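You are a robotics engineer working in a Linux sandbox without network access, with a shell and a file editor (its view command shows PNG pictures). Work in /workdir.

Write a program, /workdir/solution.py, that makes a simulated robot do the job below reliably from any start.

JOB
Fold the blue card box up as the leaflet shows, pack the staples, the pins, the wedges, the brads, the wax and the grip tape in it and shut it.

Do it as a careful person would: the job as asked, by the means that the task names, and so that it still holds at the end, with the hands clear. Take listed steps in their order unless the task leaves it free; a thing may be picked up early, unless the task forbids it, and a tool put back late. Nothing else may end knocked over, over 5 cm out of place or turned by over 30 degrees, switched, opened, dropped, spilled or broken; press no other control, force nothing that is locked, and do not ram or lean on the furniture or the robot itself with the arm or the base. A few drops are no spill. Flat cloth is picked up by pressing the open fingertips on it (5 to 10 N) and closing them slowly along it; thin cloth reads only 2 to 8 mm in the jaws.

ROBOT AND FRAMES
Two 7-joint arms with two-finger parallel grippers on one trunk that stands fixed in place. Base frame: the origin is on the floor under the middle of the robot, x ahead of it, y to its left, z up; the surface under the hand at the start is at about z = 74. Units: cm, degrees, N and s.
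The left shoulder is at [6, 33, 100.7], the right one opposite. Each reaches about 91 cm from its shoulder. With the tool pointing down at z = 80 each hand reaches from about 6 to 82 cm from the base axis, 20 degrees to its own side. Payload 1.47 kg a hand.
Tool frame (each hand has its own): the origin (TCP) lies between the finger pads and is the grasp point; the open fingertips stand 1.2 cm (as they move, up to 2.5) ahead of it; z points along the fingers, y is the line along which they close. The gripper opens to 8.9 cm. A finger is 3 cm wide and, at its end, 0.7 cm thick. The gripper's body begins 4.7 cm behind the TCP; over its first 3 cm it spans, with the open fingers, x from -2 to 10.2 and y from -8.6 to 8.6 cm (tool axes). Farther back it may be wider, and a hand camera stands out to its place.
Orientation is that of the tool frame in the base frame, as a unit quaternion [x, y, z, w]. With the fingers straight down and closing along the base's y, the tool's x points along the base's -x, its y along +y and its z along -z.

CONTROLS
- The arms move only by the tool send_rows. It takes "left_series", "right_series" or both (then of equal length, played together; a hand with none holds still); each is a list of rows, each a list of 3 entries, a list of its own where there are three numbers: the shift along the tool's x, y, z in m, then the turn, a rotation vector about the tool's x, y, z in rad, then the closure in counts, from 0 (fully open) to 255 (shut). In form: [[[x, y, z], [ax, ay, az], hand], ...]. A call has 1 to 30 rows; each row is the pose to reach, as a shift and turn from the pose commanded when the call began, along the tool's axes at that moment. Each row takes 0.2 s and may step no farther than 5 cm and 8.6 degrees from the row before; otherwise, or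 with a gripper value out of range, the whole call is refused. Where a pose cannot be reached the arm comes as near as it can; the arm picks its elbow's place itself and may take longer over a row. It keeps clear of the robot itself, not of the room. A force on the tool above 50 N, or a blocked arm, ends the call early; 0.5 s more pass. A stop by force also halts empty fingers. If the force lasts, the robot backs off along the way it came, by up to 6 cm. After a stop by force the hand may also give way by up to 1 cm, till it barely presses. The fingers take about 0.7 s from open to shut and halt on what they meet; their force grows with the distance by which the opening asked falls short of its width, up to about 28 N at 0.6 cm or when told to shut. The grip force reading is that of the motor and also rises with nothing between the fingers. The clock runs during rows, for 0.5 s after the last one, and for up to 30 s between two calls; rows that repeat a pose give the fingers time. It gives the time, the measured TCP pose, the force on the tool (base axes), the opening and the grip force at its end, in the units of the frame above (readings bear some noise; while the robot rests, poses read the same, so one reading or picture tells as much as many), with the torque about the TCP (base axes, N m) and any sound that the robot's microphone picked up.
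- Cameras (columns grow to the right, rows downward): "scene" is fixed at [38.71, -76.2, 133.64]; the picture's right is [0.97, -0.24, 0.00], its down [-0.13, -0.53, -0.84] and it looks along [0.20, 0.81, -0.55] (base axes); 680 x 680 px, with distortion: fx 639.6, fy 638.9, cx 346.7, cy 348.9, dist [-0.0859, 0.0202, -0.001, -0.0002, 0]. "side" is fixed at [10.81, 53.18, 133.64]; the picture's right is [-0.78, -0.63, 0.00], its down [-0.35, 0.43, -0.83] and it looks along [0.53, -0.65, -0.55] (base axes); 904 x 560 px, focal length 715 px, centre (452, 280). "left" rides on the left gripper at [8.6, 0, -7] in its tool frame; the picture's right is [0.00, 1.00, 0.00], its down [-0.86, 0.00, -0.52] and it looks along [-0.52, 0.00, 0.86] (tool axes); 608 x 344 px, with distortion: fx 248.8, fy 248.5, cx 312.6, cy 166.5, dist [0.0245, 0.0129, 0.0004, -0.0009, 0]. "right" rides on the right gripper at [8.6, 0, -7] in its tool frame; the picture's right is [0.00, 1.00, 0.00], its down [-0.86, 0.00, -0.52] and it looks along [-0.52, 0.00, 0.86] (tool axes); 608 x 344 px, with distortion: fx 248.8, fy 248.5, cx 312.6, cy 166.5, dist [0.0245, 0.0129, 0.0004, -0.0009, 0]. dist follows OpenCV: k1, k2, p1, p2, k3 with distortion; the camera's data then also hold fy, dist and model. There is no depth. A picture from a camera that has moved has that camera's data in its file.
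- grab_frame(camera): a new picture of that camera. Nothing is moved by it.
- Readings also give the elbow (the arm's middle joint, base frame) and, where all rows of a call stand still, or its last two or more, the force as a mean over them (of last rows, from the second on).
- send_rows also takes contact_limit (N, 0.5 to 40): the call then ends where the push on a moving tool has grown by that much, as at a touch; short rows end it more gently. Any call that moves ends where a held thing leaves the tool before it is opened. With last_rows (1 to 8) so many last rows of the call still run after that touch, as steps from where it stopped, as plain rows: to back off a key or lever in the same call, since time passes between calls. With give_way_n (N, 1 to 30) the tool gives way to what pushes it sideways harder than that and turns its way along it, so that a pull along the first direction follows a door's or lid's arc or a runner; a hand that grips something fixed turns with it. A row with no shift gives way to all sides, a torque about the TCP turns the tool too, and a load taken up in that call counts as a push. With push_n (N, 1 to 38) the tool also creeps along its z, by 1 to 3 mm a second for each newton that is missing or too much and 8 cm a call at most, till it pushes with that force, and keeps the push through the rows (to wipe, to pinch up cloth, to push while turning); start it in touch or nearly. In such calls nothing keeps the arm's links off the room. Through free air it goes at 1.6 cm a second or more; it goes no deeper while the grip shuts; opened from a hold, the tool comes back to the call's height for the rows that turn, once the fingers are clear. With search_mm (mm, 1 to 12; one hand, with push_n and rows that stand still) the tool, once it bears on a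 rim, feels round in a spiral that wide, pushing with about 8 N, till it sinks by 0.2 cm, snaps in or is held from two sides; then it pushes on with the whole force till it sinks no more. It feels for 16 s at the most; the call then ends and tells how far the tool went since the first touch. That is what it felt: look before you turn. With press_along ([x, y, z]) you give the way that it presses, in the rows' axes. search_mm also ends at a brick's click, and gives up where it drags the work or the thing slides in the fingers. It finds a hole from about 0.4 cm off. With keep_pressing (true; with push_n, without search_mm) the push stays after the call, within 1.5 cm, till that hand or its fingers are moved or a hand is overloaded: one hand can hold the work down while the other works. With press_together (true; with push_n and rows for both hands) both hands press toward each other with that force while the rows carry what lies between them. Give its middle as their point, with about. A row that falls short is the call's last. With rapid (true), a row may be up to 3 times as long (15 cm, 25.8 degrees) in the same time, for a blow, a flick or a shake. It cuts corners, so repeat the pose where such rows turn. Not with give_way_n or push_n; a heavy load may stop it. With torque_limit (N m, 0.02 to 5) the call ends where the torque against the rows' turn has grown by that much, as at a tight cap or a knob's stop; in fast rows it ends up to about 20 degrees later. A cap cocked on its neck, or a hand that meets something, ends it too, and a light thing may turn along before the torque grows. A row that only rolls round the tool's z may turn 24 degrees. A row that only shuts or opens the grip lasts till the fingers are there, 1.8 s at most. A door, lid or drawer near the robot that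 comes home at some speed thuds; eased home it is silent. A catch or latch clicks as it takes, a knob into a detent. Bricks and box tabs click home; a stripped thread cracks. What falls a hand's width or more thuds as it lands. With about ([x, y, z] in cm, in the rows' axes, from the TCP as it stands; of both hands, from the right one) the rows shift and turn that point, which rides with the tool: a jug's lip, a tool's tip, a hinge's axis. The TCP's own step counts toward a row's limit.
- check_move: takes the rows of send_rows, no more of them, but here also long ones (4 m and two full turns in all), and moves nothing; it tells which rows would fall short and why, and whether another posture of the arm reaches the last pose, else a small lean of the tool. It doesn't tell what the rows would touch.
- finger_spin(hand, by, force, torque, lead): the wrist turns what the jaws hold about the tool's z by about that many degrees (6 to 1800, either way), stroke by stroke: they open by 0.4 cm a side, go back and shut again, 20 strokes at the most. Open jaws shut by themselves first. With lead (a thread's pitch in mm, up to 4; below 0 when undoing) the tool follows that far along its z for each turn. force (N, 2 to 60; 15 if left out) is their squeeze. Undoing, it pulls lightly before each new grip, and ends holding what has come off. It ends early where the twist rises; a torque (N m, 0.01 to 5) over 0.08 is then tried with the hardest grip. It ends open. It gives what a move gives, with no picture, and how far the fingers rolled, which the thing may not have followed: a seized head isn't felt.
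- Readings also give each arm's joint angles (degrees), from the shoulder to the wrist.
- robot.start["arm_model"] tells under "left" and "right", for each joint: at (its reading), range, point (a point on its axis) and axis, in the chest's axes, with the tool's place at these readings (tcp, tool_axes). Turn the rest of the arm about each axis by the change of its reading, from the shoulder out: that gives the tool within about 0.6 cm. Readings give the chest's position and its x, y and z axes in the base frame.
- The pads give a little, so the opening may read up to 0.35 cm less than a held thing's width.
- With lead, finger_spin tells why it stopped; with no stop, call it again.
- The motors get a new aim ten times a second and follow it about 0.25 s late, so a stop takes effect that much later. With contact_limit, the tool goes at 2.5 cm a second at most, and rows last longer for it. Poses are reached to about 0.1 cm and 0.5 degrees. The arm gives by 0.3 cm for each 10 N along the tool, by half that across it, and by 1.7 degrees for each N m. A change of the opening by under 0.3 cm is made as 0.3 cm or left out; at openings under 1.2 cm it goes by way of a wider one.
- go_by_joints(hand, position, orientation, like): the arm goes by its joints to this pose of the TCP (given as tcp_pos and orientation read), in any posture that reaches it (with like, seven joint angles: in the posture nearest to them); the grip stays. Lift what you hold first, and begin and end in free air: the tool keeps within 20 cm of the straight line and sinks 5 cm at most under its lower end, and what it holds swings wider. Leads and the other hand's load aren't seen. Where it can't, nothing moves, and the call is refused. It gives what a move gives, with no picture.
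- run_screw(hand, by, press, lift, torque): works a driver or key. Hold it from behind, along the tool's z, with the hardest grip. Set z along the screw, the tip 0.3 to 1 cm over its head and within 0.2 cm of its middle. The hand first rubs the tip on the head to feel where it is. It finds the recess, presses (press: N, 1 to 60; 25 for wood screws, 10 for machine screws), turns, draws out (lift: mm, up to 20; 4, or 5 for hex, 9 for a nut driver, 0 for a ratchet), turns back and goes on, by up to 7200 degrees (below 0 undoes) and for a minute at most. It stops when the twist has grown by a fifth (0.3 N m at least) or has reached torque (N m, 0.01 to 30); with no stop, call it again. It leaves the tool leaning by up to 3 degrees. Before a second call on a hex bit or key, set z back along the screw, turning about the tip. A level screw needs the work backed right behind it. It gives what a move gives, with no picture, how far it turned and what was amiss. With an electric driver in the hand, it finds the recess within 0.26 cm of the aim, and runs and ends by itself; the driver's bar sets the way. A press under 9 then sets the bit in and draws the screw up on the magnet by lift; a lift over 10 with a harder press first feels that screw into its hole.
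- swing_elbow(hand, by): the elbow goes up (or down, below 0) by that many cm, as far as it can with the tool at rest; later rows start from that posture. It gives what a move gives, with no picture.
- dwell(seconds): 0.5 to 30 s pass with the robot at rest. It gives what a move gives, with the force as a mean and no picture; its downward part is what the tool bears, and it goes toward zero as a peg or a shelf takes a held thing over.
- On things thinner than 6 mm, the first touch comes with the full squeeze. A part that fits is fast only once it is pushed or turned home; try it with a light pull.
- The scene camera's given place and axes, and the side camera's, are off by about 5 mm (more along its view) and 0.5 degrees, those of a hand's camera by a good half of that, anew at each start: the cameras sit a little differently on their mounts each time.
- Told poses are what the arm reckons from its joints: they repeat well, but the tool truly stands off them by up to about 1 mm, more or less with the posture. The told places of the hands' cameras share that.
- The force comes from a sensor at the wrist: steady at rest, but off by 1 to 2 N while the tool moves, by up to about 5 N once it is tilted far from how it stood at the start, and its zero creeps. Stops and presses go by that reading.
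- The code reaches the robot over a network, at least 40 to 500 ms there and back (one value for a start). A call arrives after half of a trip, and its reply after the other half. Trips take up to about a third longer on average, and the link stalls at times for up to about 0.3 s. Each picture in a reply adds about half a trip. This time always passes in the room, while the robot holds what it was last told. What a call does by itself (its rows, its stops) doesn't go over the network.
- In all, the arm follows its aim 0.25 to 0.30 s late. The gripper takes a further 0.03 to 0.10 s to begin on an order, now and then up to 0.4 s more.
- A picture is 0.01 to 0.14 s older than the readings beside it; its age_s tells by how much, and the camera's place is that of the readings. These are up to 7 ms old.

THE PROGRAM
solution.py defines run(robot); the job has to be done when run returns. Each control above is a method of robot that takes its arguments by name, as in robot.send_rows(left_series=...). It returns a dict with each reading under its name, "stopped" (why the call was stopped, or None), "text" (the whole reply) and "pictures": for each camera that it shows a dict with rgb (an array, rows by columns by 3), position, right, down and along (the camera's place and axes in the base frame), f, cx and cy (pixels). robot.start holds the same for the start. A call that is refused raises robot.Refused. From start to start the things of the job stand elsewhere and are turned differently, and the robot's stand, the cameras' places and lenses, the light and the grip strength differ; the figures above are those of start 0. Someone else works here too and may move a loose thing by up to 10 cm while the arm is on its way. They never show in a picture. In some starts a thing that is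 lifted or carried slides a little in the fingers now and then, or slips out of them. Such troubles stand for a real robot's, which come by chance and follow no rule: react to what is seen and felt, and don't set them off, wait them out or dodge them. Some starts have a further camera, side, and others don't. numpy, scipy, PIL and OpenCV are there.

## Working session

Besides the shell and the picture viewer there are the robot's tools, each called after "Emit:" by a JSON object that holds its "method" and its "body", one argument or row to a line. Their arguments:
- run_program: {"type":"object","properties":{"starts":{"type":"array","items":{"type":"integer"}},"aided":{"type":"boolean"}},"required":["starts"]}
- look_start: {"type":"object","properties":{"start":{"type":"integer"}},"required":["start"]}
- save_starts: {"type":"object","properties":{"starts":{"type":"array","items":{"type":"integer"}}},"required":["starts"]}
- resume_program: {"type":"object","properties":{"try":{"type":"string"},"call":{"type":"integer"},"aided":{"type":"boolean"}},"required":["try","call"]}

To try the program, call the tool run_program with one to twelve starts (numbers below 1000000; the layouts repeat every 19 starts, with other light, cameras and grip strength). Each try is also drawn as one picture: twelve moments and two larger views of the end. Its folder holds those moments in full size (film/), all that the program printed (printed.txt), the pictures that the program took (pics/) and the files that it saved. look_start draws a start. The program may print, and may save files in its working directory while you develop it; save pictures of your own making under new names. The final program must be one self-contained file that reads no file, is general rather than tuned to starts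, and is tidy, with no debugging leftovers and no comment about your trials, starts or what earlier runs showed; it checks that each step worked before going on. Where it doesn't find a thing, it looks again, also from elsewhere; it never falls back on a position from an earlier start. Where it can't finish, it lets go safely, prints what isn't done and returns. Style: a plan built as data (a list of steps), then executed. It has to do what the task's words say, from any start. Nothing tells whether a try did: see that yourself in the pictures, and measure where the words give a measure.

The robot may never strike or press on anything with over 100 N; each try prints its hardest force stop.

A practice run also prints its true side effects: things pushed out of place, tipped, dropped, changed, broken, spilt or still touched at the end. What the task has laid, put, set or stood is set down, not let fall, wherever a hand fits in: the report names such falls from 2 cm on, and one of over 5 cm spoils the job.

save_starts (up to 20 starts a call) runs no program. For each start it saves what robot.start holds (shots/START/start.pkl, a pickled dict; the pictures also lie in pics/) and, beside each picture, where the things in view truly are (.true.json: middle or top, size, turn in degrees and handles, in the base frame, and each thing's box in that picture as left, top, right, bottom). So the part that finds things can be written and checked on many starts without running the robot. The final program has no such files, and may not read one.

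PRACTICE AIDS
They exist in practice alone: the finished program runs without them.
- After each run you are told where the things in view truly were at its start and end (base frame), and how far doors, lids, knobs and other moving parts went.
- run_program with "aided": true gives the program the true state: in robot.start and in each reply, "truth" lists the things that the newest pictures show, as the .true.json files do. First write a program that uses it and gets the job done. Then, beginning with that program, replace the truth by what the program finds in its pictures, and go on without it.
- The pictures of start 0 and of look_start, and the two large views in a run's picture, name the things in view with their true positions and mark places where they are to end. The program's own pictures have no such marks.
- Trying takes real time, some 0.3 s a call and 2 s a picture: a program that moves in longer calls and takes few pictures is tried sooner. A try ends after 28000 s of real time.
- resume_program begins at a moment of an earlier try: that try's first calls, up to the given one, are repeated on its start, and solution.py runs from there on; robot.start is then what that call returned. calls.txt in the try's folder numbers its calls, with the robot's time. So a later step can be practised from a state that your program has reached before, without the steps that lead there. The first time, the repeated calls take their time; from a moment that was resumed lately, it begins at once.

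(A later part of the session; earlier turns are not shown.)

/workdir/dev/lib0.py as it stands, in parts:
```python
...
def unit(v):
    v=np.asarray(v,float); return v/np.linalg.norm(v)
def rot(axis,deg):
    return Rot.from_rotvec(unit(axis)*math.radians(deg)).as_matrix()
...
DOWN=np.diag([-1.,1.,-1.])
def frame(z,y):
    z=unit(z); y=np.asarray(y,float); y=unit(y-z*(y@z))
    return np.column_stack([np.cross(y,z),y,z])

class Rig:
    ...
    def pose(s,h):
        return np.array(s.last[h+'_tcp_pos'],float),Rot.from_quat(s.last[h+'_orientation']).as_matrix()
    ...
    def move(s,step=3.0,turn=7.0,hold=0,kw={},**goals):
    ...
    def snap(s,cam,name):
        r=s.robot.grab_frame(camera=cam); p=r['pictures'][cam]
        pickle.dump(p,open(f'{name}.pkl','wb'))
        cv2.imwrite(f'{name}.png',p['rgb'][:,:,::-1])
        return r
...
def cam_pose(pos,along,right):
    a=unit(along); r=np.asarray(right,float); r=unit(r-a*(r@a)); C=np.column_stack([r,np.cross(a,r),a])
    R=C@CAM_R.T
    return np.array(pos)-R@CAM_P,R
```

```bash
cd /workdir/runs/002_start0; ls . pics film; head -c 2500 printed.txt; cat calls.txt | cut -c1-250 | head -20
```

```text
.:
blank0.pkl
blank0.png
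blank1.pkl
blank1.png
blank2.pkl
blank2.png
blank3.pkl
blank3.png
blank4.pkl
blank4.png
blank5.pkl
blank5.png
blank6.pkl
blank6.png
blank7.pkl
blank7.png
blank8.pkl
blank8.png
blank9.pkl
blank9.png
calls.txt
film
film.png
leaf0.pkl
leaf0.png
leaf1.pkl
leaf1.png
leaf2.pkl
leaf2.png
pics
printed.txt
solution.py

film:
00_0s.png
01_6s.png
02_6s.png
03_14s.png
04_14s.png
05_22s.png
06_22s.png
07_29s.png
08_29s.png
09_36s.png
10_36s.png
11_37s.png

pics:
000_left.json
000_left.png
000_right.json
000_right.png
000_scene.json
000_scene.png
000_side.json
000_side.png
003_left.json
003_left.png
006_left.json
006_left.png
008_left.json
008_left.png
010_left.json
010_left.png
013_left.json
013_left.png
015_left.json
015_left.png
017_left.json
017_left.png
020_left.json
020_left.png
022_left.json
022_left.png
024_left.json
024_left.png
028_left.json
028_left.png
030_left.json
030_left.png
033_left.json
033_left.png
['stopped', 'text', 'time', 'left_tcp_pos', 'left_orientation', 'left_contact_force', 'left_torque', 'left_gripper_width', 'left_finger_force', 'left_joint angles', 'left_elbow', 'right_tcp_pos', 'right_orientation', 'right_contact_force', 'right_torque', 'right_gripper_width', 'right_finger_force', 'right_joint angles', 'right_elbow', 'chest position', 'chest axes', 'truth', 'pictures', 'arm_model'] ['Refused', '__class__', '__delattr__', '__dict__', '__dir__', '__doc__', '__eq__', '__firstlineno__', '__format__', '__ge__', '__getattr__', '__getattribute__', '__getstate__', '__gt__', '__hash__', '__init__', '__init_subclass__', '__le__', '__lt__', '__module__', '__ne__', '__new__', '__reduce__', '__reduce_ex__', '__repr__', '__setattr__', '__sizeof__', '__static_attributes__', '__str__', '__subclasshook__', '__weakref__', '_answer', '_n', 'start']
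time: 1.5
left_tcp_pos: [48.83, 11.42, 102.16]
left_orientation: [0.0, 1.0, 0.0, 0.0]
left_contact_force: [0.6, 0.1, -0.2]
left_torque: [-0.02, 0.09, 0.0]
left_gripper_width: 8.89
left_finger_force: 0.1
left_joint angles: [22.9, 0.3, 3.9, 107.6, 0.0, 72.2, -153.2]
left_elbow: [10.8, 30.62, 129.99]
right_tcp_pos: [34.99, -34.97, 104.96]
right_orientation: [0.0, 1.0, 0.002, 0.001]
right_contact_force: [0.2, 0.1, 0.0]
right_torque: [-0.01, 0.03, 0.0]
right_gripper_width: 8.89
right_finger_force: 0.0
right_joint angles: [62.5, -57.6, -40.5, 133.3, -33.3, 95.5, -145.8]
right_elbow: [-1.4, -54.6, 119.8]
right joints allow a turn about the tool's z of: [360.0, -80.0]
chest position: [0.0, -0.01, 100.71]
chest axes: [[1.0, 0.0, 0.0], [0.0, 1.0, 0.0], [0.0, 0.0, 1.0]]
[]
0 None [ 60.4  -8.5 101.6] [55.93, -0.88, 101.75] [27.2, 55.3, 7.7, 24.4, 6.4, 115.4, -140.6]
1 None [ 46.6 -10.6  83.6] [45.97, -1.93, 81.29] [25.9, 33.2, 12.1, 97.2, 7.3, 64.4, -142.1]
2 None [60.4 -8.5 83.6] [59.69, -0.68, 84.18] [23.2, 57.9, 10.3, 49.2, 2.8, 88.9, -145.5]
3 None [75.3 -6.4 83.6] [61.7, -0.43, 84.59] [24.7, 70.9, 9.5, 24.5, 2.2, 100.4, -145.8]
4 None [45.3 -1.7 78.6] [35.13, 5.68, 75.21] [21.5, 18.8, 16.3, 133.3, 11.2, 40.6, -146.8]
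5 None [63.1  0.9 78.6] [51.2, 7.67, 77.35] [17.0, 36.4, 9.7, 98.5, 5.2, 62.1, -152.4]
6 None [76.3  0.8 78.6] [64.07, 6.84, 80.13] [17.3, 63.8, 8.6, 44.7, 1.6, 88.7, -153.0]
7 stopped in row 12 (left hand): the force on the tool passed its limit at 50 N (the readings are from after the stop); the commanded pose is now the measured one [ 47.9 -19.5  78.6] [41.16, -8.61, 75.88] [32.1, 39.8, 15.0, 97.2, 5.7,1 1.5 s send_rows
2 3.6 s send_rows
3 3.8 s grab_frame
4 6.4 s send_rows
5 6.7 s grab_frame
6 8.6 s send_rows
7 8.9 s grab_frame
8 10.2 s send_rows
9 10.4 s grab_frame
10 13.7 s send_rows
11 14.0 s grab_frame
12 16.1 s send_rows
13 16.3 s grab_frame
14 18.2 s send_rows
15 18.5 s grab_frame
16 21.7 s send_rows
17 21.9 s grab_frame
18 24.0 s send_rows
19 24.3 s grab_frame
20 25.4 s send_rows
```

```bash
cd /workdir/runs/002_start0; python3 -c "
from PIL import Image
import glob
fs=[f'blank{i}.png' for i in range(10)]+['leaf0.png','leaf1.png']
import os
fs=[f if os.path.exists(f) else glob.glob('**/'+f,recursive=True)[0] for f in fs]
W=Image.new('RGB',(608*3,344*4))
for i,f in enumerate(fs): W.paste(Image.open(f),((i%3)*608,(i//3)*344))
W.save('/tmp/m.png')
"
```

```text
(no output)
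```

View /tmp/m.png

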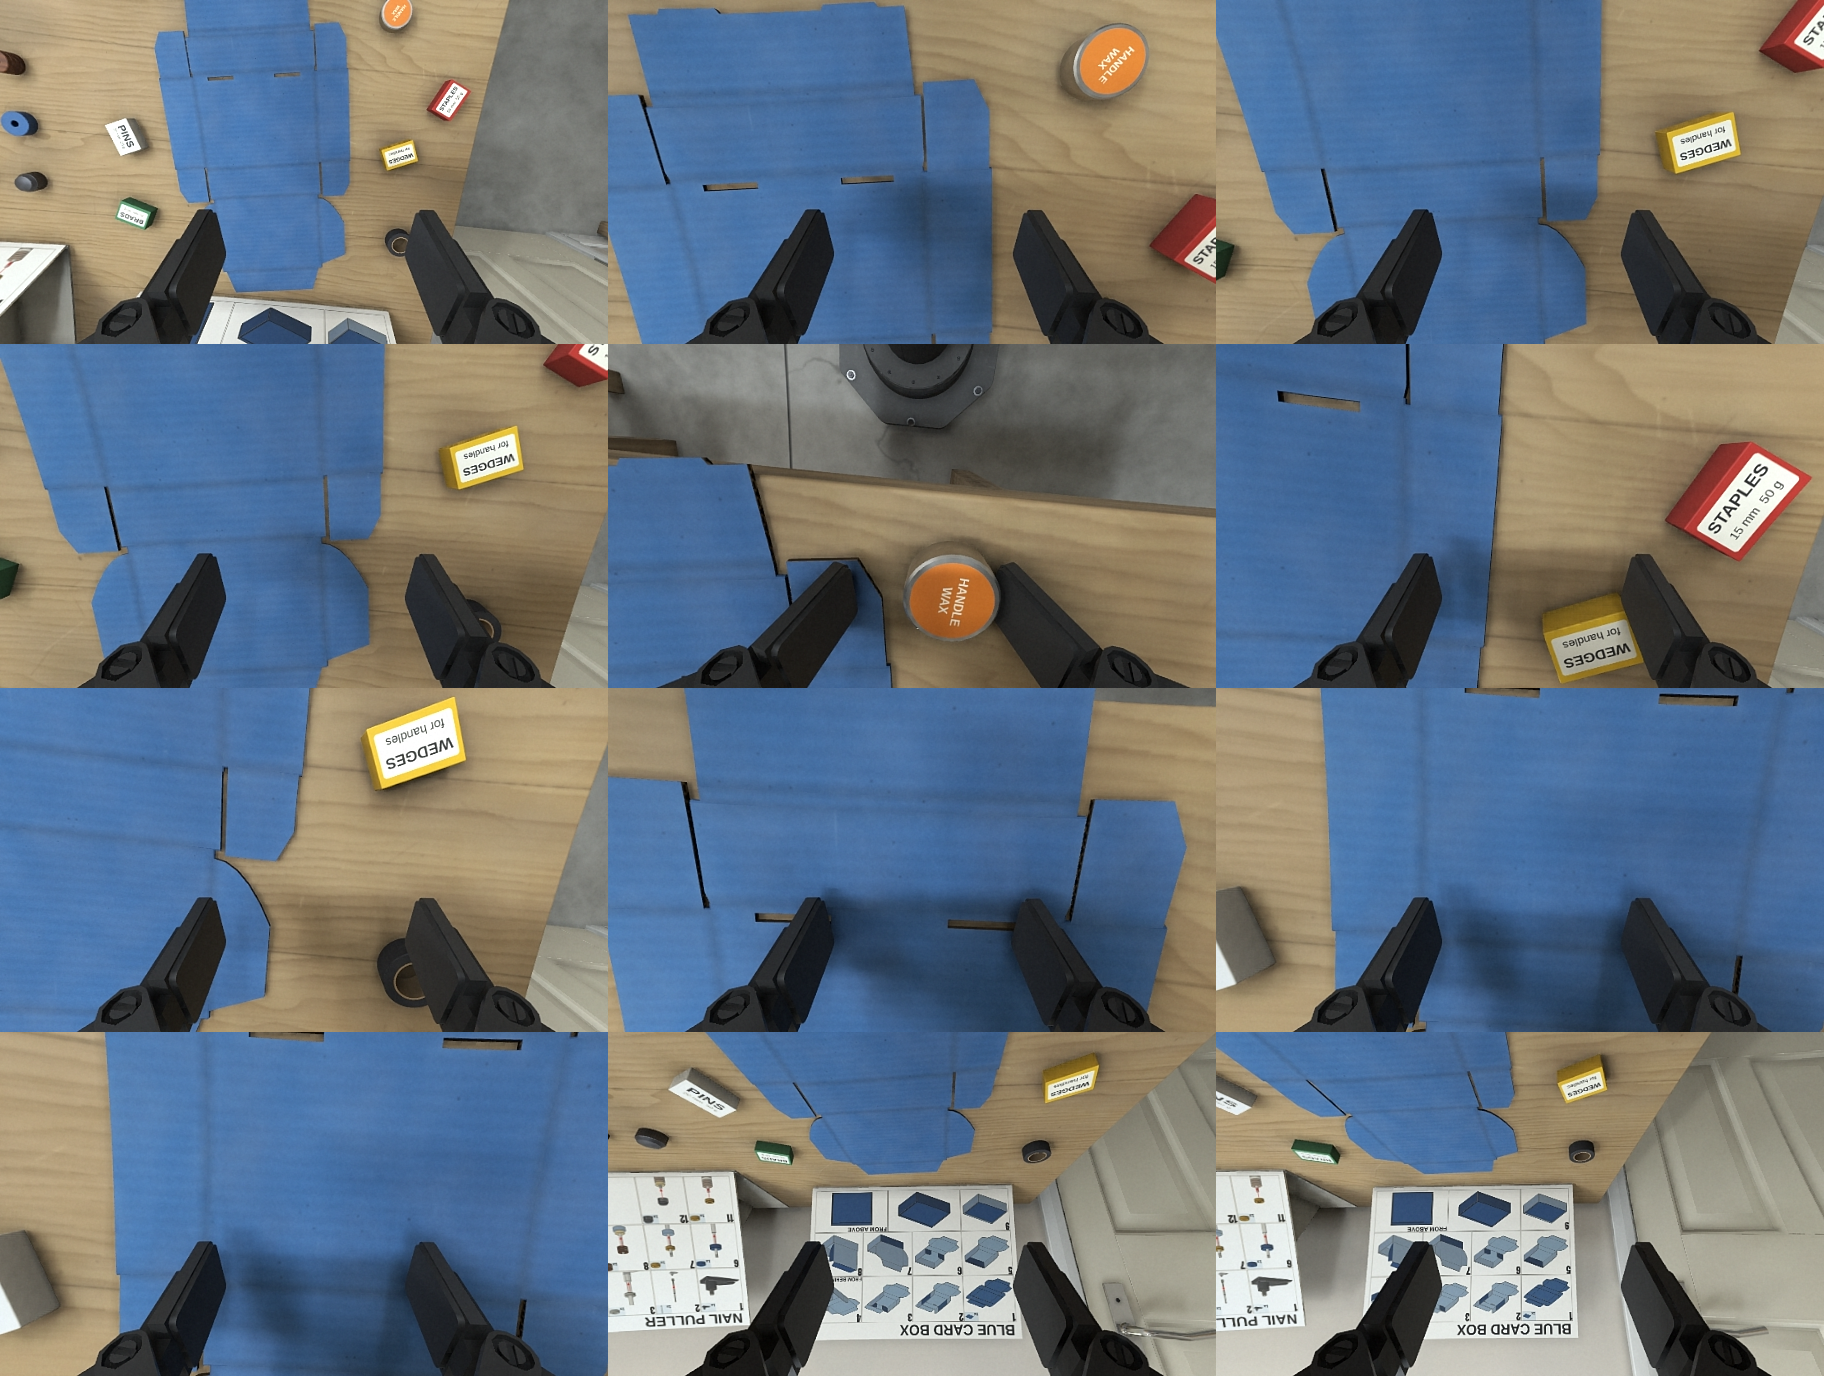

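```bash
cd /workdir/dev && cat > kin.py <<'E'
class Arm:
    """Kinematics of one arm in the base frame."""
    def __init__(s, start, hand):
        m = start['arm_model'][hand]
        chest, axes = np.array(start['chest position']), np.array(start['chest axes']).T
        s.at = np.radians(m['at']); s.range = np.radians(m['range'])
        s.point = chest + np.array(m['point']) @ axes.T
        s.axis = np.array([unit(axes @ a) for a in m['axis']])
        s.tcp = chest + axes @ m['tcp']
        s.tool = Rot.from_matrix(axes @ np.array(m['tool_axes']).T).as_matrix()
        s.K = np.array([np.cross(np.eye(3), a) for a in s.axis])
        s.K2 = s.K @ s.K
    def fk(s, q):
        d = q - s.at
        T = np.eye(3) + np.sin(d)[:, None, None] * s.K + (1 - np.cos(d))[:, None, None] * s.K2
        R, t = np.eye(3), np.zeros(3)
        pts, axs = np.empty((7, 3)), np.empty((7, 3))
        for i in range(7):
            pts[i] = R @ s.point[i] + t; axs[i] = R @ s.axis[i]
            R = R @ T[i]; t = pts[i] - R @ s.point[i]
        return R @ s.tcp + t, R @ s.tool, pts, axs
    def ik(s, p, R, q, iters=40, margin=0.03):
        q = q.copy()
        for _ in range(iters):
            pc, Rc, pts, axs = s.fk(q)
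            e = np.r_[p - pc, 30 * Rot.from_matrix(R @ Rc.T).as_rotvec()]
            err = np.linalg.norm(e)
            if err < 0.02: break
            J = np.vstack([np.cross(axs, pc - pts).T, 30 * axs.T])
            free = np.ones(7)
            for _ in range(2):
                Jf = J * free
                dq = Jf.T @ np.linalg.solve(Jf @ Jf.T + 2.0 * np.eye(6), e)
                hit = ((q + dq < s.range[:, 0] + margin) | (q + dq > s.range[:, 1] - margin)) & (free > 0)
                if not hit.any(): break
                free[hit] = 0
            q = np.clip(q + dq * min(1, 0.3 / (np.abs(dq).max() + 1e-9)), s.range[:, 0] + margin, s.range[:, 1] - margin)
        return q, err
E
cat > /tmp/t.py <<'E'
exec(open('/workdir/dev/lib0.py').read()); exec(open('/workdir/dev/kin.py').read())
st=pickle.load(open('/workdir/shots/0/start.pkl','rb'))
a=Arm(st,'left')
for q in ([27.2, 55.3, 7.7, 24.4, 6.4, 115.4, -140.6],[21.5, 18.8, 16.3, 133.3, 11.2, 40.6, -146.8],[29.7, 19.5, 32.9, 104.5, -55.9, 52.4, -88.9]):
    p,R,pts,ax=a.fk(np.radians(q)); print(p.round(2),Rot.from_matrix(R).as_quat().round(3),np.linalg.norm(pts[4]-pts[0]))
for i in range(19):
    st=pickle.load(open(f'/workdir/shots/{i}/start.pkl','rb'))
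    print(i,st['left_joint angles'],st['right_joint angles'],st['arm_model']['left']['range'][6],st['arm_model']['left']['point'][0],st['left_orientation'],st['right_orientation'])
E
python3 /tmp/t.py
cat > e2.py <<'E'
def run(robot):
    g=Rig(robot)
    c=np.array([43.6,0.2,74.0]); Rb=rot(Z,2)
    r=g.move(right=([40,-35,105],DOWN),left=([40,0,105],DOWN))
    k=0
    for hand,u,v,h,tilt in [('left',0,0,36,0),('left',-9,0,22,0),('left',4,0,22,0),('left',14,0,22,15),('left',14,8,20,15),('left',-9,9,19,0),('left',7,9,19,0),('left',18,6,19,20),
                            ('right',-9,-9,19,0),('right',7,-9,19,0),('right',18,-6,19,20),('right',10,0,30,5)]:
        if hand=='right' and k==8: g.move(left=([40,35,105],DOWN))
        p,R=cam_pose(c+Rb@[u,v,h],Rb@rot(Y,-tilt)@-Z,Rb@Y)
        a=Arm(robot.start,hand); q,e=a.ik(p,R,np.radians(g.last[hand+'_joint angles']))
        print(k,'ik',e,np.degrees(q).round())
        if e<0.1:
            r=g.move(**{hand:(p,R)}); print(k,r['stopped'],np.round(p,1),r[hand+'_tcp_pos'],r[hand+'_joint angles'])
            g.snap(hand,f'blank{k}')
        k+=1
    # look at the right hand with the left camera
    g.move(right=([45,-12,100],DOWN))
    k=0
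    for yaw,gr in [(0,0),(0,255),(-90,255),(-90,0),(-90,128)]:
        g.move(right=([45,-12,100],rot(Z,-yaw)@DOWN,gr),hold=4)
        p,R=cam_pose([45,13,104],-Y,X*-1)
        if k==0:
            r=robot.go_by_joints(hand='left',position=p.tolist(),orientation=Rot.from_matrix(R).as_quat().tolist()); g.last=r; g.cmd['left']=g.pose('left'); print(r['text'])
        r=g.snap('left',f'hand{k}'); g.snap('scene',f'hands{k}'); print(k,g.last['right_tcp_pos'],g.last['right_orientation'],g.last['right_gripper_width']); k+=1
    print(r['text'])
    p0,R0=g.cmd['right']
    r=robot.check_move(right_series=[[[-0.1*i,0,0],[0,0,0],0] for i in range(1,6)]); print(r)
    r=g.move(right=([90,-12,105],R0)); print(r['text'])
E
cat lib0.py kin.py e2.py > ../solution.py
```

```text
[ 55.89  -0.91 101.73] [-0.043  0.985 -0.013 -0.167] 64.86843348465803
[35.17  5.64 75.23] [-0.043  0.988 -0.02  -0.146] 37.28902858409552
[ 45.48 -14.25  96.02] [0.013 0.949 0.001 0.314] 49.237359716303644
0 [22.9, 0.3, 3.9, 107.5, 0.0, 72.2, -153.2] [75.3, -41.2, -42.2, 123.1, -26.2, 89.8, -138.9] [-175.0, 175.0] [6.0, 33.0, 0.0] [0.0, 1.0, 0.0, 0.0] [0.0, 1.0, 0.001, 0.0]
1 [75.2, -16.4, -49.3, 118.7, -13.0, 72.6, -149.0] [86.7, -20.6, -51.6, 113.9, -16.4, 79.6, -140.2] [-175.0, 175.0] [6.0, 33.0, 0.0] [0.0, 1.0, 0.0, 0.0] [-0.001, 1.0, 0.0, 0.002]
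2 [93.1, -27.0, -68.7, 119.2, -26.3, 73.0, -145.1] [83.3, -18.7, -50.5, 118.4, -14.9, 74.3, -141.6] [-175.0, 175.0] [6.0, 33.0, 0.0] [-0.001, 1.0, 0.0, 0.001] [-0.001, 1.0, 0.0, 0.0]
3 [27.2, 2.3, 8.2, 105.6, -0.4, 72.1, -144.6] [-80.8, -22.5, 66.1, 117.0, 21.4, 73.6, 157.2] [-175.0, 175.0] [6.0, 33.0, 0.0] [0.001, 1.0, 0.0, 0.001] [0.0, 1.0, 0.0, 0.0]
4 [36.5, -25.5, -16.6, 127.4, -7.2, 77.2, -156.9] [81.2, -30.1, -46.5, 117.1, -21.4, 85.1, -139.2] [-175.0, 175.0] [6.0, 33.0, 0.0] [0.0, 1.0, 0.0, 0.0] [0.0, 1.0, 0.0, 0.0]
5 [27.0, -3.4, 3.3, 118.1, 0.2, 65.4, -149.7] [-64.2, -38.2, 46.1, 120.4, 26.5, 88.4, 154.2] [-175.0, 175.0] [6.0, 33.0, 0.0] [-0.001, 1.0, 0.0, 0.0] [-0.001, 1.0, 0.0, 0.0]
6 [60.8, -21.3, -21.8, 118.4, -7.8, 81.6, -138.5] [83.4, -17.1, -50.2, 116.4, -13.5, 75.2, -142.1] [-175.0, 175.0] [6.0, 33.0, 0.0] [-0.001, 1.0, 0.0, 0.0] [-0.001, 1.0, 0.0, 0.0]
7 [34.6, -7.8, 6.4, 111.2, 0.9, 76.4, -139.3] [-56.7, -25.1, 43.9, 127.7, 17.8, 71.7, 158.4] [-175.0, 175.0] [6.0, 33.0, 0.0] [0.0, 1.0, -0.001, 0.001] [-0.002, 1.0, -0.002, 0.0]
8 [39.2, -15.3, -14.4, 123.2, -4.0, 71.7, -153.4] [53.3, -9.3, -24.4, 119.7, -4.1, 68.9, -149.0] [-175.0, 175.0] [6.0, 33.0, 0.0] [0.0, 1.0, 0.0, 0.0] [0.003, 1.0, -0.001, -0.001]
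9 [52.7, -25.2, -27.3, 119.4, -11.3, 83.4, -151.0] [61.9, -22.8, -23.2, 120.3, -8.9, 80.8, -138.1] [-175.0, 175.0] [6.0, 33.0, 0.0] [-0.001, 1.0, 0.0, 0.0] [0.0, 1.0, 0.001, 0.001]
10 [71.3, -47.5, -39.1, 125.5, -27.8, 94.2, -139.6] [27.4, -2.8, 4.1, 111.3, 0.2, 71.5, -148.5] [-175.0, 175.0] [6.0, 33.0, 0.0] [-0.001, 1.0, 0.0, 0.0] [0.0, 1.0, 0.0, 0.0]
11 [39.2, -16.6, -14.6, 119.7, -4.2, 76.3, -153.7] [50.1, -16.7, -12.1, 117.9, -3.4, 78.5, -140.5] [-175.0, 175.0] [6.0, 33.0, 0.0] [-0.001, 1.0, -0.001, 0.0] [0.003, 1.0, 0.001, -0.001]
12 [32.7, -7.6, 8.2, 107.3, 1.1, 80.2, -139.4] [64.3, -38.3, -51.1, 125.9, -29.1, 81.7, -155.3] [-175.0, 175.0] [6.0, 33.0, 0.0] [0.0, 1.0, 0.0, 0.0] [-0.001, 1.0, 0.0, 0.0]
13 [32.7, -7.8, 8.1, 109.7, 1.1, 78.0, -139.5] [72.7, -45.9, -40.6, 126.3, -27.9, 91.5, -139.0] [-175.0, 175.0] [6.0, 33.0, 0.0] [0.0, 1.0, 0.0, 0.0] [-0.001, 1.0, 0.0, 0.001]
14 [40.1, -11.2, -13.1, 119.1, -2.6, 71.9, -151.7] [82.9, -28.6, -49.1, 119.9, -21.5, 80.3, -138.6] [-175.0, 175.0] [6.0, 33.0, 0.0] [-0.002, 1.0, -0.001, -0.001] [0.001, 1.0, 0.001, 0.0]
15 [27.6, -4.7, 2.8, 108.6, 0.2, 76.1, -149.6] [85.6, -44.9, -62.0, 128.8, -39.4, 79.2, -138.8] [-175.0, 175.0] [6.0, 33.0, 0.0] [-0.001, 1.0, 0.0, 0.0] [0.0, 1.0, 0.0, 0.001]
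16 [66.4, -13.5, -35.6, 113.0, -8.0, 78.2, -146.8] [90.2, -42.9, -52.7, 116.1, -32.7, 92.6, -135.6] [-175.0, 175.0] [6.0, 33.0, 0.0] [0.0, 1.0, 0.0, 0.0] [-0.001, 1.0, 0.003, 0.001]
17 [126.2, -38.4, -93.5, 99.4, -39.0, 80.5, -140.7] [83.3, -19.5, -49.9, 116.7, -15.2, 76.6, -141.4] [-175.0, 175.0] [6.0, 33.0, 0.0] [-0.001, 1.0, 0.0, 0.0] [0.0, 1.0, 0.0, 0.0]
18 [77.6, -37.0, -43.5, 119.9, -24.5, 88.9, -139.0] [37.4, -7.8, 3.7, 107.9, 0.4, 79.8, -138.9] [-175.0, 175.0] [6.0, 33.0, 0.0] [-0.001, 1.0, 0.001, 0.0] [0.001, 1.0, -0.001, 0.001]
```

Emit:
{"method": "run_program", "body": {
  "starts": [17],
  "aided": true
}}

```text
start 17: the program crashed; ended at 31 s after 21 calls; force stops 0; side effects: none; picture: runs/003_start17/film.png
truly, at the start (base frame, cm): blue card box middle [43.6, 0.2, 74.1], turned -88.0 degrees; staples middle [39.2, 21.8, 74.9], turned -104.0 degrees; blue card box inside top [43.8, 0.2, 74.3], turned -88.0 degrees; pins middle [71.4, -16.6, 74.9], turned -67.0 degrees; wedges middle [31.6, 24.2, 74.9], turned -45.0 degrees; brads middle [56.2, -18.8, 74.9], turned 31.0 degrees; wax middle [47.7, -22.3, 74.9], turned -1.0 degrees; grip tape middle [46.8, 25.9, 74.9], turned -151.0 degrees; blue card box left back ear middle [52.5, 11.5, 74.1], turned to 0.0 degrees (shut 90.0, open 0.0); blue card box left lid wing middle [61.7, 10.8, 74.1], turned to 0.0 degrees (shut 90.0, open 0.0); blue card box right side middle [44.0, -10.9, 74.1], turned to 0.0 degrees (shut 90.0, open 0.0); blue card box left side middle [43.3, 11.3, 74.1], turned to 0.0 degrees (shut 90.0, open 0.0); blue card box right front ear middle [34.5, -11.2, 74.1], turned to -0.0 degrees (shut 90.0, open 0.0); blue card box right back ear middle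 [53.2, -10.6, 74.1], turned to 0.0 degrees (shut 90.0, open 0.0); blue card box lid middle [61.7, 0.8, 74.1], turned to -0.0 degrees (shut 90.0, open 0.0); blue card box back wall middle [52.9, 0.5, 74.1], turned to -0.0 degrees (shut 90.0, open 0.0)
truly, at the end (base frame, cm): blue card box middle [43.6, 0.2, 74.1], turned -88.0 degrees; staples middle [39.2, 21.8, 74.9], turned -104.0 degrees; blue card box inside top [43.8, 0.2, 74.3], turned -88.0 degrees; pins middle [71.4, -16.6, 74.9], turned -67.0 degrees; wedges middle [31.6, 24.2, 74.9], turned -45.0 degrees; brads middle [56.2, -18.8, 74.9], turned 31.0 degrees; wax middle [47.7, -22.3, 74.9], turned -1.0 degrees; grip tape middle [46.8, 25.9, 74.9], turned -151.0 degrees; blue card box right side middle [44.0, -10.9, 74.1], turned to 0.0 degrees (shut 90.0, open 0.0); blue card box right back ear middle [53.2, -10.6, 74.1], turned to 0.0 degrees (shut 90.0, open 0.0); blue card box right front ear middle [34.5, -11.2, 74.1], turned to -0.0 degrees (shut 90.0, open 0.0); blue card box back wall middle [52.9, 0.5, 74.1], turned to -0.0 degrees (shut 90.0, open 0.0); blue card box front wall middle [34.3, -0.1, 74.1], turned to -0.0 degrees (shut 90.0, open 0.0); blue card box right lid wing middle [62.3, -9.2, 74.1], turned to 0.0 degrees (shut 90.0, open 0.0); blue card box wall top middle [31.6, -0.2, 74.1], turned to -0.0 degrees (shut 90.0, open 0.0); blue card box inner wall middle [28.9, -0.3, 74.1], turned to 0.0 degrees (shut 90.0, open 0.0)
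truly, parts that move: blue card box left back ear turns from 90 (shut) to 0 (open) degrees: 0 at the start, 0 to 0 on the way, 0 at the end; blue card box left lid wing turns from 90 (shut) to 0 (open) degrees: 0 at the start, 0 to 0 on the way, 0 at the end; blue card box right side turns from 90 (shut) to 0 (open) degrees: 0 at the start, 0 to 0 on the way, 0 at the end; blue card box left side turns from 90 (shut) to 0 (open) degrees: 0 at the start, 0 to 0 on the way, 0 at the end; blue card box right front ear turns from 90 (shut) to 0 (open) degrees: -0 at the start, -0 to -0 on the way, -0 at the end; blue card box right back ear turns from 90 (shut) to 0 (open) degrees: 0 at the start, 0 to 0 on the way, 0 at the end; blue card box lid turns from 90 (shut) to 0 (open) degrees: -0 at the start, -0 to -0 on the way, -0 at the end; blue card box back wall turns from 90 (shut) to 0 (open) degrees: -0 at the start, -0 to -0 on the way, -0 at the end
0 ik 0.019263880006064053 [ 173.  -59. -100.   63.  -30.  112. -117.]
0 None [47.3  0.3 99.6] [47.29, 0.3, 99.6] [175.1, -52.0, -112.0, 63.6, -20.9, 108.6, -122.5]
1 ik 0.002951711543915366 [ 161.  -51. -110.  103.  -23.   79. -118.]
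1 None [38.3  0.  85.6] [38.4, -0.03, 85.58] [161.7, -50.6, -110.3, 102.6, -22.4, 79.4, -118.3]
2 ik 0.00225071124366704 [ 173.  -82.  -89.   63.  -56.  110. -116.]
2 None [51.3  0.5 85.6] [51.36, 0.44, 85.53] [175.4, -67.2, -112.6, 64.4, -34.0, 99.6, -125.1]
3 ik 4.618802863841262 [ 173.  -82.  -85.   52.  -73.  105. -124.]
4 ik 0.01205390062576516 [ 173.  -70. -112.   53.  -50.   97. -137.]
4 None [63.6  8.9 84.9] [63.61, 8.81, 84.85] [173.9, -68.3, -115.9, 53.0, -46.1, 96.3, -137.9]
5 ik 0.0026603884724190037 [ 142.  -58. -102.  115.  -34.   80. -117.]
5 None [38.   9.  82.6] [38.02, 8.92, 82.59] [142.8, -56.3, -102.4, 115.4, -32.9, 79.3, -118.4]
6 ik 0.005946403989938181 [ 164.  -66. -115.   72.  -35.   97. -133.]
6 None [54.   9.6 82.6] [54.02, 9.53, 82.49] [163.9, -67.4, -113.1, 71.5, -37.2, 98.0, -131.9]
7 ik 5.891823227816248 [ 164.  -84.  -86.   58.  -78.  100. -128.]
8 ik 0.0003644053049927583 [  60.   25.  -34.  113.   26.   78. -170.]
8 None [38.7 -9.  82.6] [38.65, -8.99, 82.6] [155.4, -36.8, -120.0, 114.4, -14.3, 73.6, -137.3]
9 ik 0.0008878508001869087 [ 172.  -63. -125.   66.  -29.   97. -140.]
9 None [54.6 -8.4 82.6] [54.6, -8.53, 82.63] [172.3, -61.8, -126.1, 66.9, -27.8, 96.9, -140.6]
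10 ik 4.6980770562321945 [ 172.  -76. -102.   51.  -65.   94. -136.]
11 ik 6.942426862655844 [ 172.  -77.  -82.   53.  -62.  113. -121.]
Traceback (most recent call last):
  File "solution.py", line 119, in run
    r=robot.go_by_joints(hand='left',position=p.tolist(),orientation=Rot.from_matrix(R).as_quat().tolist()); g.last=r; g.cmd['left']=g.pose('left'); print(r['text'])
Refused: it found no way there; nothing moved
```

```bash
cd /workdir/dev && cat > vis0.py <<'E'
def project(cam, P):
    d = np.asarray(P, float) - cam['position']
    z = d @ cam['along']
    x, y = d @ cam['right'] / z, d @ cam['down'] / z
    k1, k2, p1, p2, k3 = cam.get('dist', np.zeros(5))
    r2 = x * x + y * y
    g = 1 + r2 * (k1 + r2 * (k2 + r2 * k3))
    xd = x * g + 2 * p1 * x * y + p2 * (r2 + 2 * x * x)
    yd = y * g + p1 * (r2 + 2 * y * y) + 2 * p2 * x * y
    uv = np.stack([cam['f'] * xd + cam['cx'], cam.get('fy', cam['f']) * yd + cam['cy']], -1)
    uv[(z <= 0.1) | (r2 > 3)] = -1000
    return uv
E
cat > /tmp/t.py <<'E'
exec(open('/workdir/dev/lib0.py').read()); exec(open('/workdir/dev/vis0.py').read())
import glob
c=np.array([43.6,0.2,74.3]); Rb=rot(Z,2)
S=24
u=np.arange(-20,32,1/S); v=np.arange(15,-15,-1/S)
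U,V=np.meshgrid(u,v); P=c+np.stack([U,V,0*U],-1)@Rb.T
out=[]
for k in [0,1,4,5,6,8,9]:
    cam=pickle.load(open(f'/workdir/runs/003_start17/blank{k}.pkl','rb'))
    uv=project(cam,P).astype(np.float32)
    im=cv2.remap(cam['rgb'][:,:,::-1],uv[...,0],uv[...,1],cv2.INTER_CUBIC)
    im=im.copy()
    for a in range(-20,32,5): cv2.line(im,(int((a+20)*S),0),(int((a+20)*S),12),(0,255,255)); cv2.putText(im,str(a),(int((a+20)*S)+2,24),0,0.5,(0,255,255))
    cv2.imwrite(f'/tmp/o{k}.png',im); out.append(im)
cv2.imwrite('/tmp/m.png',np.vstack([out[0],out[2]]))
E
python3 /tmp/t.py
```

```text
(no output)
```

View /tmp/m.png

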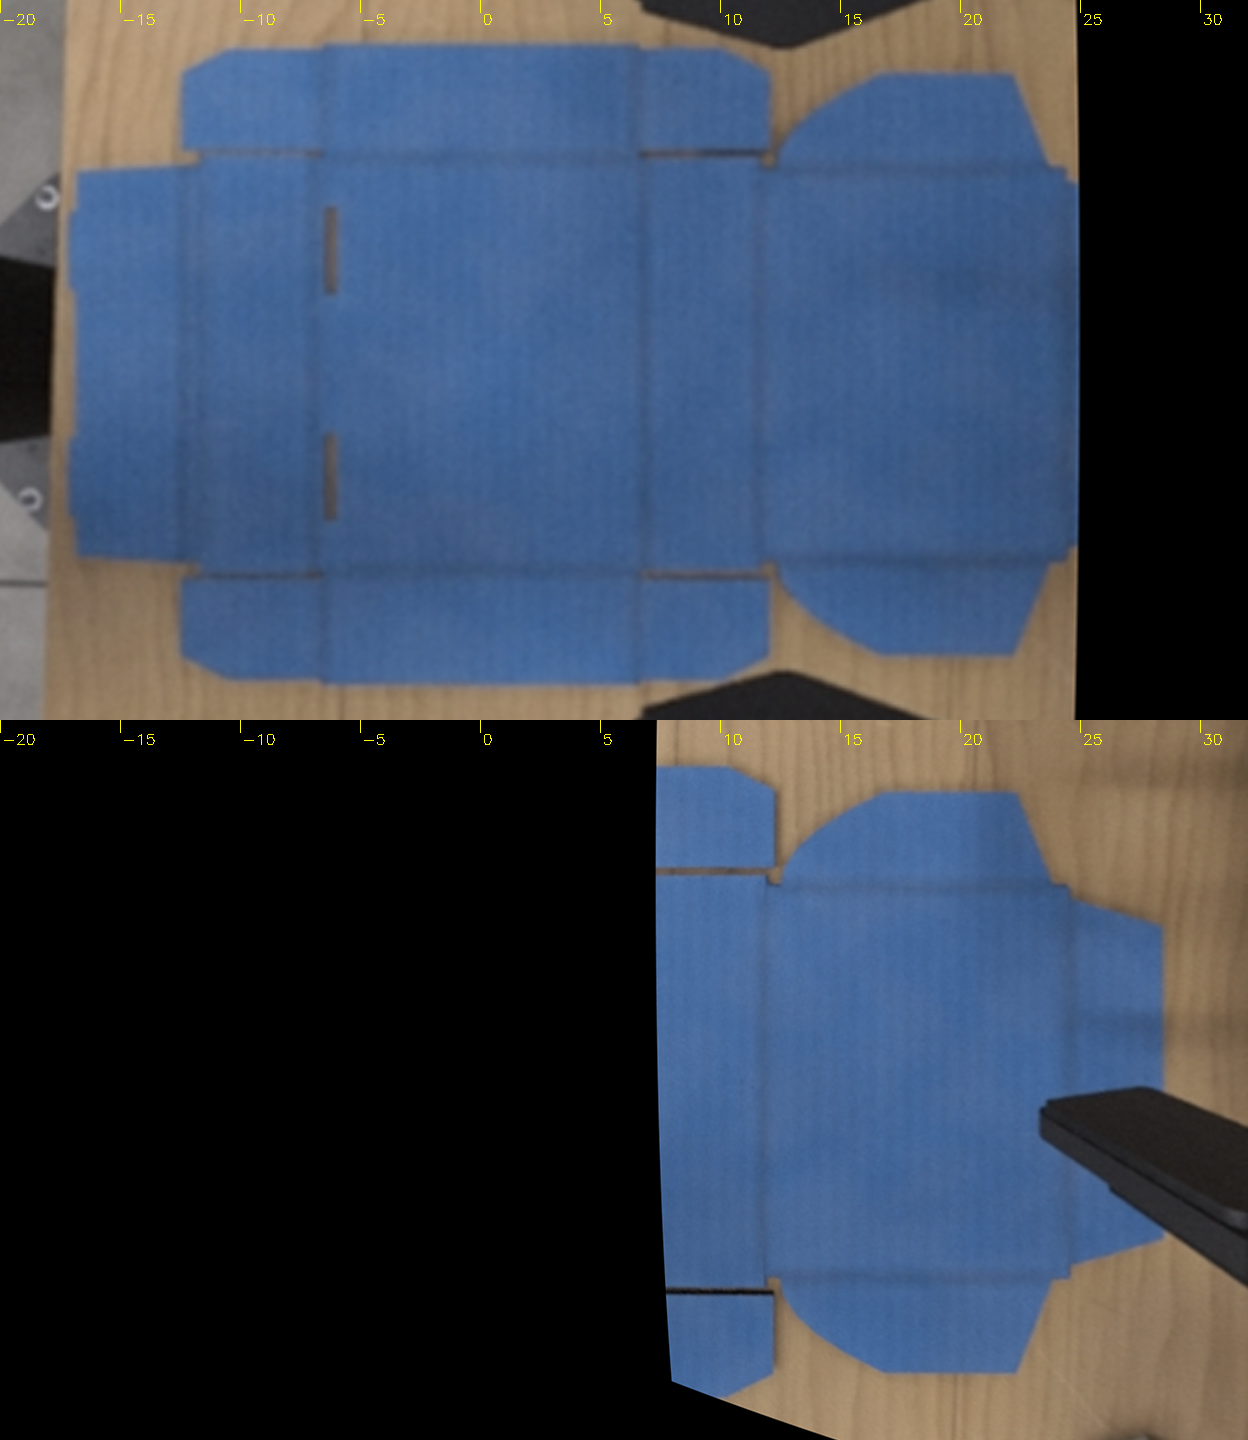

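```bash
cd /workdir/dev && cat >> lib0.py <<'E'
def gbj(g,hand,p,R,like=None):
    kw={} if like is None else {'like':list(map(float,like))}
    r=g.robot.go_by_joints(hand=hand,position=list(map(float,p)),orientation=Rot.from_matrix(R).as_quat().tolist(),**kw); g.last=r; g.cmd[hand]=(np.array(p,float),R); return r
E
cat > e3.py <<'E'
def run(robot):
    g=Rig(robot)
    cam=robot.start['pictures']['scene']
    p=cam['position']+48*cam['along']+9*cam['down']
    k=0
    r=gbj(g,'right',[45,-35,102],DOWN,[0,0,0,110,0,70,-170]); print(r['text'])
    for y,grs in [(cam['along'],[0,255]),(cam['right'],[0,100,180,255])]:
        R=frame(cam['down'],y)
        for gr in grs:
            r=g.move(right=(p,R,gr),hold=6); print(k,r['stopped'],p,r['right_tcp_pos'],r['right_orientation'],r['right_gripper_width'],r['right_joint angles'])
            r=g.snap('scene',f'hand{k}'); pickle.dump(g.pose('right'),open(f'pose{k}.pkl','wb')); k+=1
    g.move(right=([45,-35,102],rot(Z,-90)@DOWN))
    for gr in [0,30,60,90,120,150,180,200,220,235,245,255,240,200,100,0]:
        r=g.move(right=(*g.cmd['right'],gr),hold=3); print(gr,r['right_gripper_width'],r['right_finger_force'],r['time'])
    r=robot.check_move(right_series=[[[0,0.1*i,0],[0,0,0],0] for i in range(1,6)]); print(r)
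    r=robot.check_move(right_series=[[[-0.1*i,0,0],[0,0,0],0] for i in range(1,6)]); print(r)
    r=g.move(right=([85,-35,115],g.cmd['right'][1])); print(r['text'])
E
cat lib0.py kin.py e3.py > ../solution.py
```

```text
(no output)
```

Emit:
{"method": "run_program", "body": {
  "starts": [0]
}}

```text
start 0: the program ran to its end; ended at 57 s after 33 calls; force stops 0; side effects: none; picture: runs/004_start0/film.png
truly, at the start (base frame, cm): blue card box middle [51.8, -9.8, 74.1], turned -82.0 degrees; staples middle [46.5, 16.9, 74.9], turned 155.0 degrees; blue card box inside top [52.0, -9.8, 74.3], turned -82.0 degrees; pins middle [55.9, -28.4, 74.9], turned 24.0 degrees; wedges middle [54.8, 11.3, 74.9], turned -66.0 degrees; brads middle [67.8, -27.7, 74.9], turned -109.0 degrees; wax middle [36.3, 7.8, 74.9], turned -33.0 degrees; grip tape middle [68.8, 13.6, 74.9], turned -176.0 degrees; blue card box left side middle [50.2, 1.2, 74.1], turned to 0.0 degrees (shut 90.0, open 0.0); blue card box left back ear middle [59.4, 2.5, 74.1], turned to 0.0 degrees (shut 90.0, open 0.0); blue card box left front ear middle [40.8, -0.2, 74.1], turned to -0.0 degrees (shut 90.0, open 0.0); blue card box right front ear middle [44.0, -22.1, 74.1], turned to -0.0 degrees (shut 90.0, open 0.0); blue card box left lid wing middle [68.6, 2.8, 74.1], turned to 0.0 degrees (shut 90.0, open 0.0); blue card box inner wall middle [37.2, -11.9, 74.1], turned to 0.0 degrees (shut 90.0, open 0.0); blue card box wall top middle [39.9, -11.5, 74.1], turned to -0.0 degrees (shut 90.0, open 0.0); blue card box front wall middle [42.6, -11.2, 74.1], turned to -0.0 degrees (shut 90.0, open 0.0)
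truly, at the end (base frame, cm): blue card box middle [51.8, -9.8, 74.1], turned -82.0 degrees; staples middle [46.5, 16.9, 74.9], turned 155.0 degrees; blue card box inside top [52.0, -9.8, 74.3], turned -82.0 degrees; pins middle [55.9, -28.4, 74.9], turned 24.0 degrees; wedges middle [54.8, 11.3, 74.9], turned -66.0 degrees; brads middle [67.8, -27.7, 74.9], turned -109.0 degrees; wax middle [36.3, 7.8, 74.9], turned -33.0 degrees; grip tape middle [68.8, 13.6, 74.9], turned -176.0 degrees; blue card box left side middle [50.2, 1.2, 74.1], turned to 0.0 degrees (shut 90.0, open 0.0); blue card box left back ear middle [59.4, 2.5, 74.1], turned to 0.0 degrees (shut 90.0, open 0.0); blue card box left front ear middle [40.8, -0.2, 74.1], turned to -0.0 degrees (shut 90.0, open 0.0); blue card box left lid wing middle [68.6, 2.8, 74.1], turned to 0.0 degrees (shut 90.0, open 0.0); cap nut middle [64.0, -42.5, 75.0], turned -90.0 degrees; blue card box back wall middle [61.1, -8.4, 74.1], turned to -0.0 degrees (shut 90.0, open 0.0); blue card box front wall middle [42.6, -11.2, 74.1], turned to -0.0 degrees (shut 90.0, open 0.0); blue card box wall top middle [39.9, -11.5, 74.1], turned to -0.0 degrees (shut 90.0, open 0.0)
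truly, parts that move: blue card box left side turns from 90 (shut) to 0 (open) degrees: 0 at the start, 0 to 0 on the way, 0 at the end; blue card box left back ear turns from 90 (shut) to 0 (open) degrees: 0 at the start, 0 to 0 on the way, 0 at the end; blue card box left front ear turns from 90 (shut) to 0 (open) degrees: -0 at the start, -0 to -0 on the way, -0 at the end; blue card box right front ear turns from 90 (shut) to 0 (open) degrees: -0 at the start, -0 to -0 on the way, -0 at the end; blue card box left lid wing turns from 90 (shut) to 0 (open) degrees: 0 at the start, 0 to 0 on the way, 0 at the end; blue card box inner wall turns from 90 (shut) to 0 (open) degrees: 0 at the start, 0 to 0 on the way, 0 at the end; blue card box wall top turns from 90 (shut) to 0 (open) degrees: -0 at the start, -0 to -0 on the way, -0 at the end; blue card box front wall turns from 90 (shut) to 0 (open) degrees: -0 at the start, -0 to -0 on the way, -0 at the end
], [0.0, 0.0, 1.0]]
0 None [ 47.3248 -42.0498  99.8075] [47.35, -42.05, 99.83] [0.118, 0.951, -0.285, -0.035] 8.89 [23.3, -3.9, -18.6, 119.2, -33.3, 78.8, -150.2]
1 None [ 47.3248 -42.0498  99.8075] [47.35, -42.05, 99.82] [0.118, 0.951, -0.285, -0.035] 0.0 [23.3, -3.9, -18.6, 119.2, -33.3, 78.8, -150.2]
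2 None [ 47.3248 -42.0498  99.8075] [47.3, -42.05, 99.77] [0.756, 0.589, -0.226, 0.177] 8.89 [20.1, -4.0, -15.4, 119.4, -33.2, 78.6, -60.2]
3 None [ 47.3248 -42.0498  99.8075] [47.29, -42.04, 99.77] [0.756, 0.589, -0.226, 0.177] 5.36 [20.1, -4.0, -15.4, 119.4, -33.2, 78.6, -60.2]
4 None [ 47.3248 -42.0498  99.8075] [47.29, -42.05, 99.77] [0.756, 0.589, -0.226, 0.177] 2.55 [20.1, -4.0, -15.4, 119.4, -33.2, 78.6, -60.2]
5 None [ 47.3248 -42.0498  99.8075] [47.29, -42.04, 99.77] [0.756, 0.589, -0.226, 0.177] 0.0 [20.1, -4.0, -15.4, 119.4, -33.2, 78.6, -60.2]
0 8.89 0.1 26.9
30 7.88 0.1 28.7
60 6.81 0.1 30.5
90 5.8 0.1 32.3
120 4.68 0.1 34.0
150 3.69 0.0 35.8
180 2.6 0.1 37.6
200 1.87 0.0 39.4
220 1.2 0.0 41.1
235 0.6 0.0 42.9
245 0.39 0.0 44.5
255 0.0 22.4 46.2
240 0.6 0.1 48.2
200 1.87 0.0 50.0
100 5.41 0.0 51.8
0 8.89 0.1 53.8
{'stopped': None, 'text': 'right hand would fall short: row 3, 4, 5 (row 3: the arm is stretched; short by 2.0 cm and 0.0 degrees; no clear posture reaches the last pose from here)', 'right hand would fall short': 'row 3, 4, 5 (row 3: the arm is stretched; short by 2.0 cm and 0.0 degrees; no clear posture reaches the last pose from here)', 'pictures': {}}
{'stopped': None, 'text': 'every row is in reach', 'every row is in reach': '', 'pictures': {}}
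time: 57.2
left_tcp_pos: [48.84, 11.44, 102.17]
left_orientation: [0.0, 1.0, 0.0, 0.0]
left_contact_force: [0.3, 0.2, 0.1]
left_torque: [-0.02, 0.05, 0.0]
left_gripper_width: 8.89
left_finger_force: 0.0
left_joint angles: [22.8, 0.2, 3.9, 107.6, 0.0, 72.2, -153.2]
left_elbow: [10.8, 30.62, 129.99]
right_tcp_pos: [68.98, -35.05, 109.71]
right_orientation: [0.708, 0.706, -0.001, 0.0]
right_contact_force: [0.2, 0.3, -0.1]
right_torque: [-0.05, 0.04, 0.01]
right_gripper_width: 8.89
right_finger_force: 0.1
right_joint angles: [2.9, 49.0, -20.5, 23.1, 16.1, 109.1, -95.4]
right_elbow: [31.4, -33.59, 116.23]
right hand out of reach, approached as far as the arm can: row 10 (row 10: the arm is stretched; short by 2.8 cm and 0.0 degrees)
right joints allow a turn about the tool's z of: [270.0, -80.0]
chest position: [0.0, -0.01, 100.71]
chest axes: [[1.0, 0.0, 0.0], [0.0, 1.0, 0.0], [0.0, 0.0, 1.0]]
```

```bash
cd /workdir/dev && cat > /tmp/t.py <<'E'
exec(open('/workdir/dev/lib0.py').read()); exec(open('/workdir/dev/vis0.py').read())
S=22
out=[]
for k in [0,1,2,3,4,5]:
    cam=pickle.load(open(f'/workdir/runs/004_start0/hand{k}.pkl','rb')); p,R=pickle.load(open(f'/workdir/runs/004_start0/pose{k}.pkl','rb'))
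    a=np.arange(-13,13,1/S); z=np.arange(-27,5,1/S)
    A,Zz=np.meshgrid(a,z)
    P=p+A[...,None]*R[:,0 if k<2 else 1]+Zz[...,None]*R[:,2]
    uv=project(cam,P).astype(np.float32)
    im=cv2.remap(cam['rgb'][:,:,::-1],uv[...,0],uv[...,1],cv2.INTER_CUBIC)
    im=(255*(im/255.)**0.6).astype(np.uint8)
    for t in range(-12,13,2):
        for zz in range(-26,5,2): cv2.circle(im,(int((t+13)*S),int((zz+27)*S)),1 if t and zz else 2,(0,0,255),-1)
    for zz in range(-26,5,4): cv2.putText(im,str(zz),(0,int((zz+27)*S)+4),0,0.45,(0,0,255))
    out.append(im)
cv2.imwrite('/tmp/m.png',np.vstack([np.hstack(out[:3]),np.hstack(out[3:])]))
E
python3 /tmp/t.py
```

```text
(no output)
```

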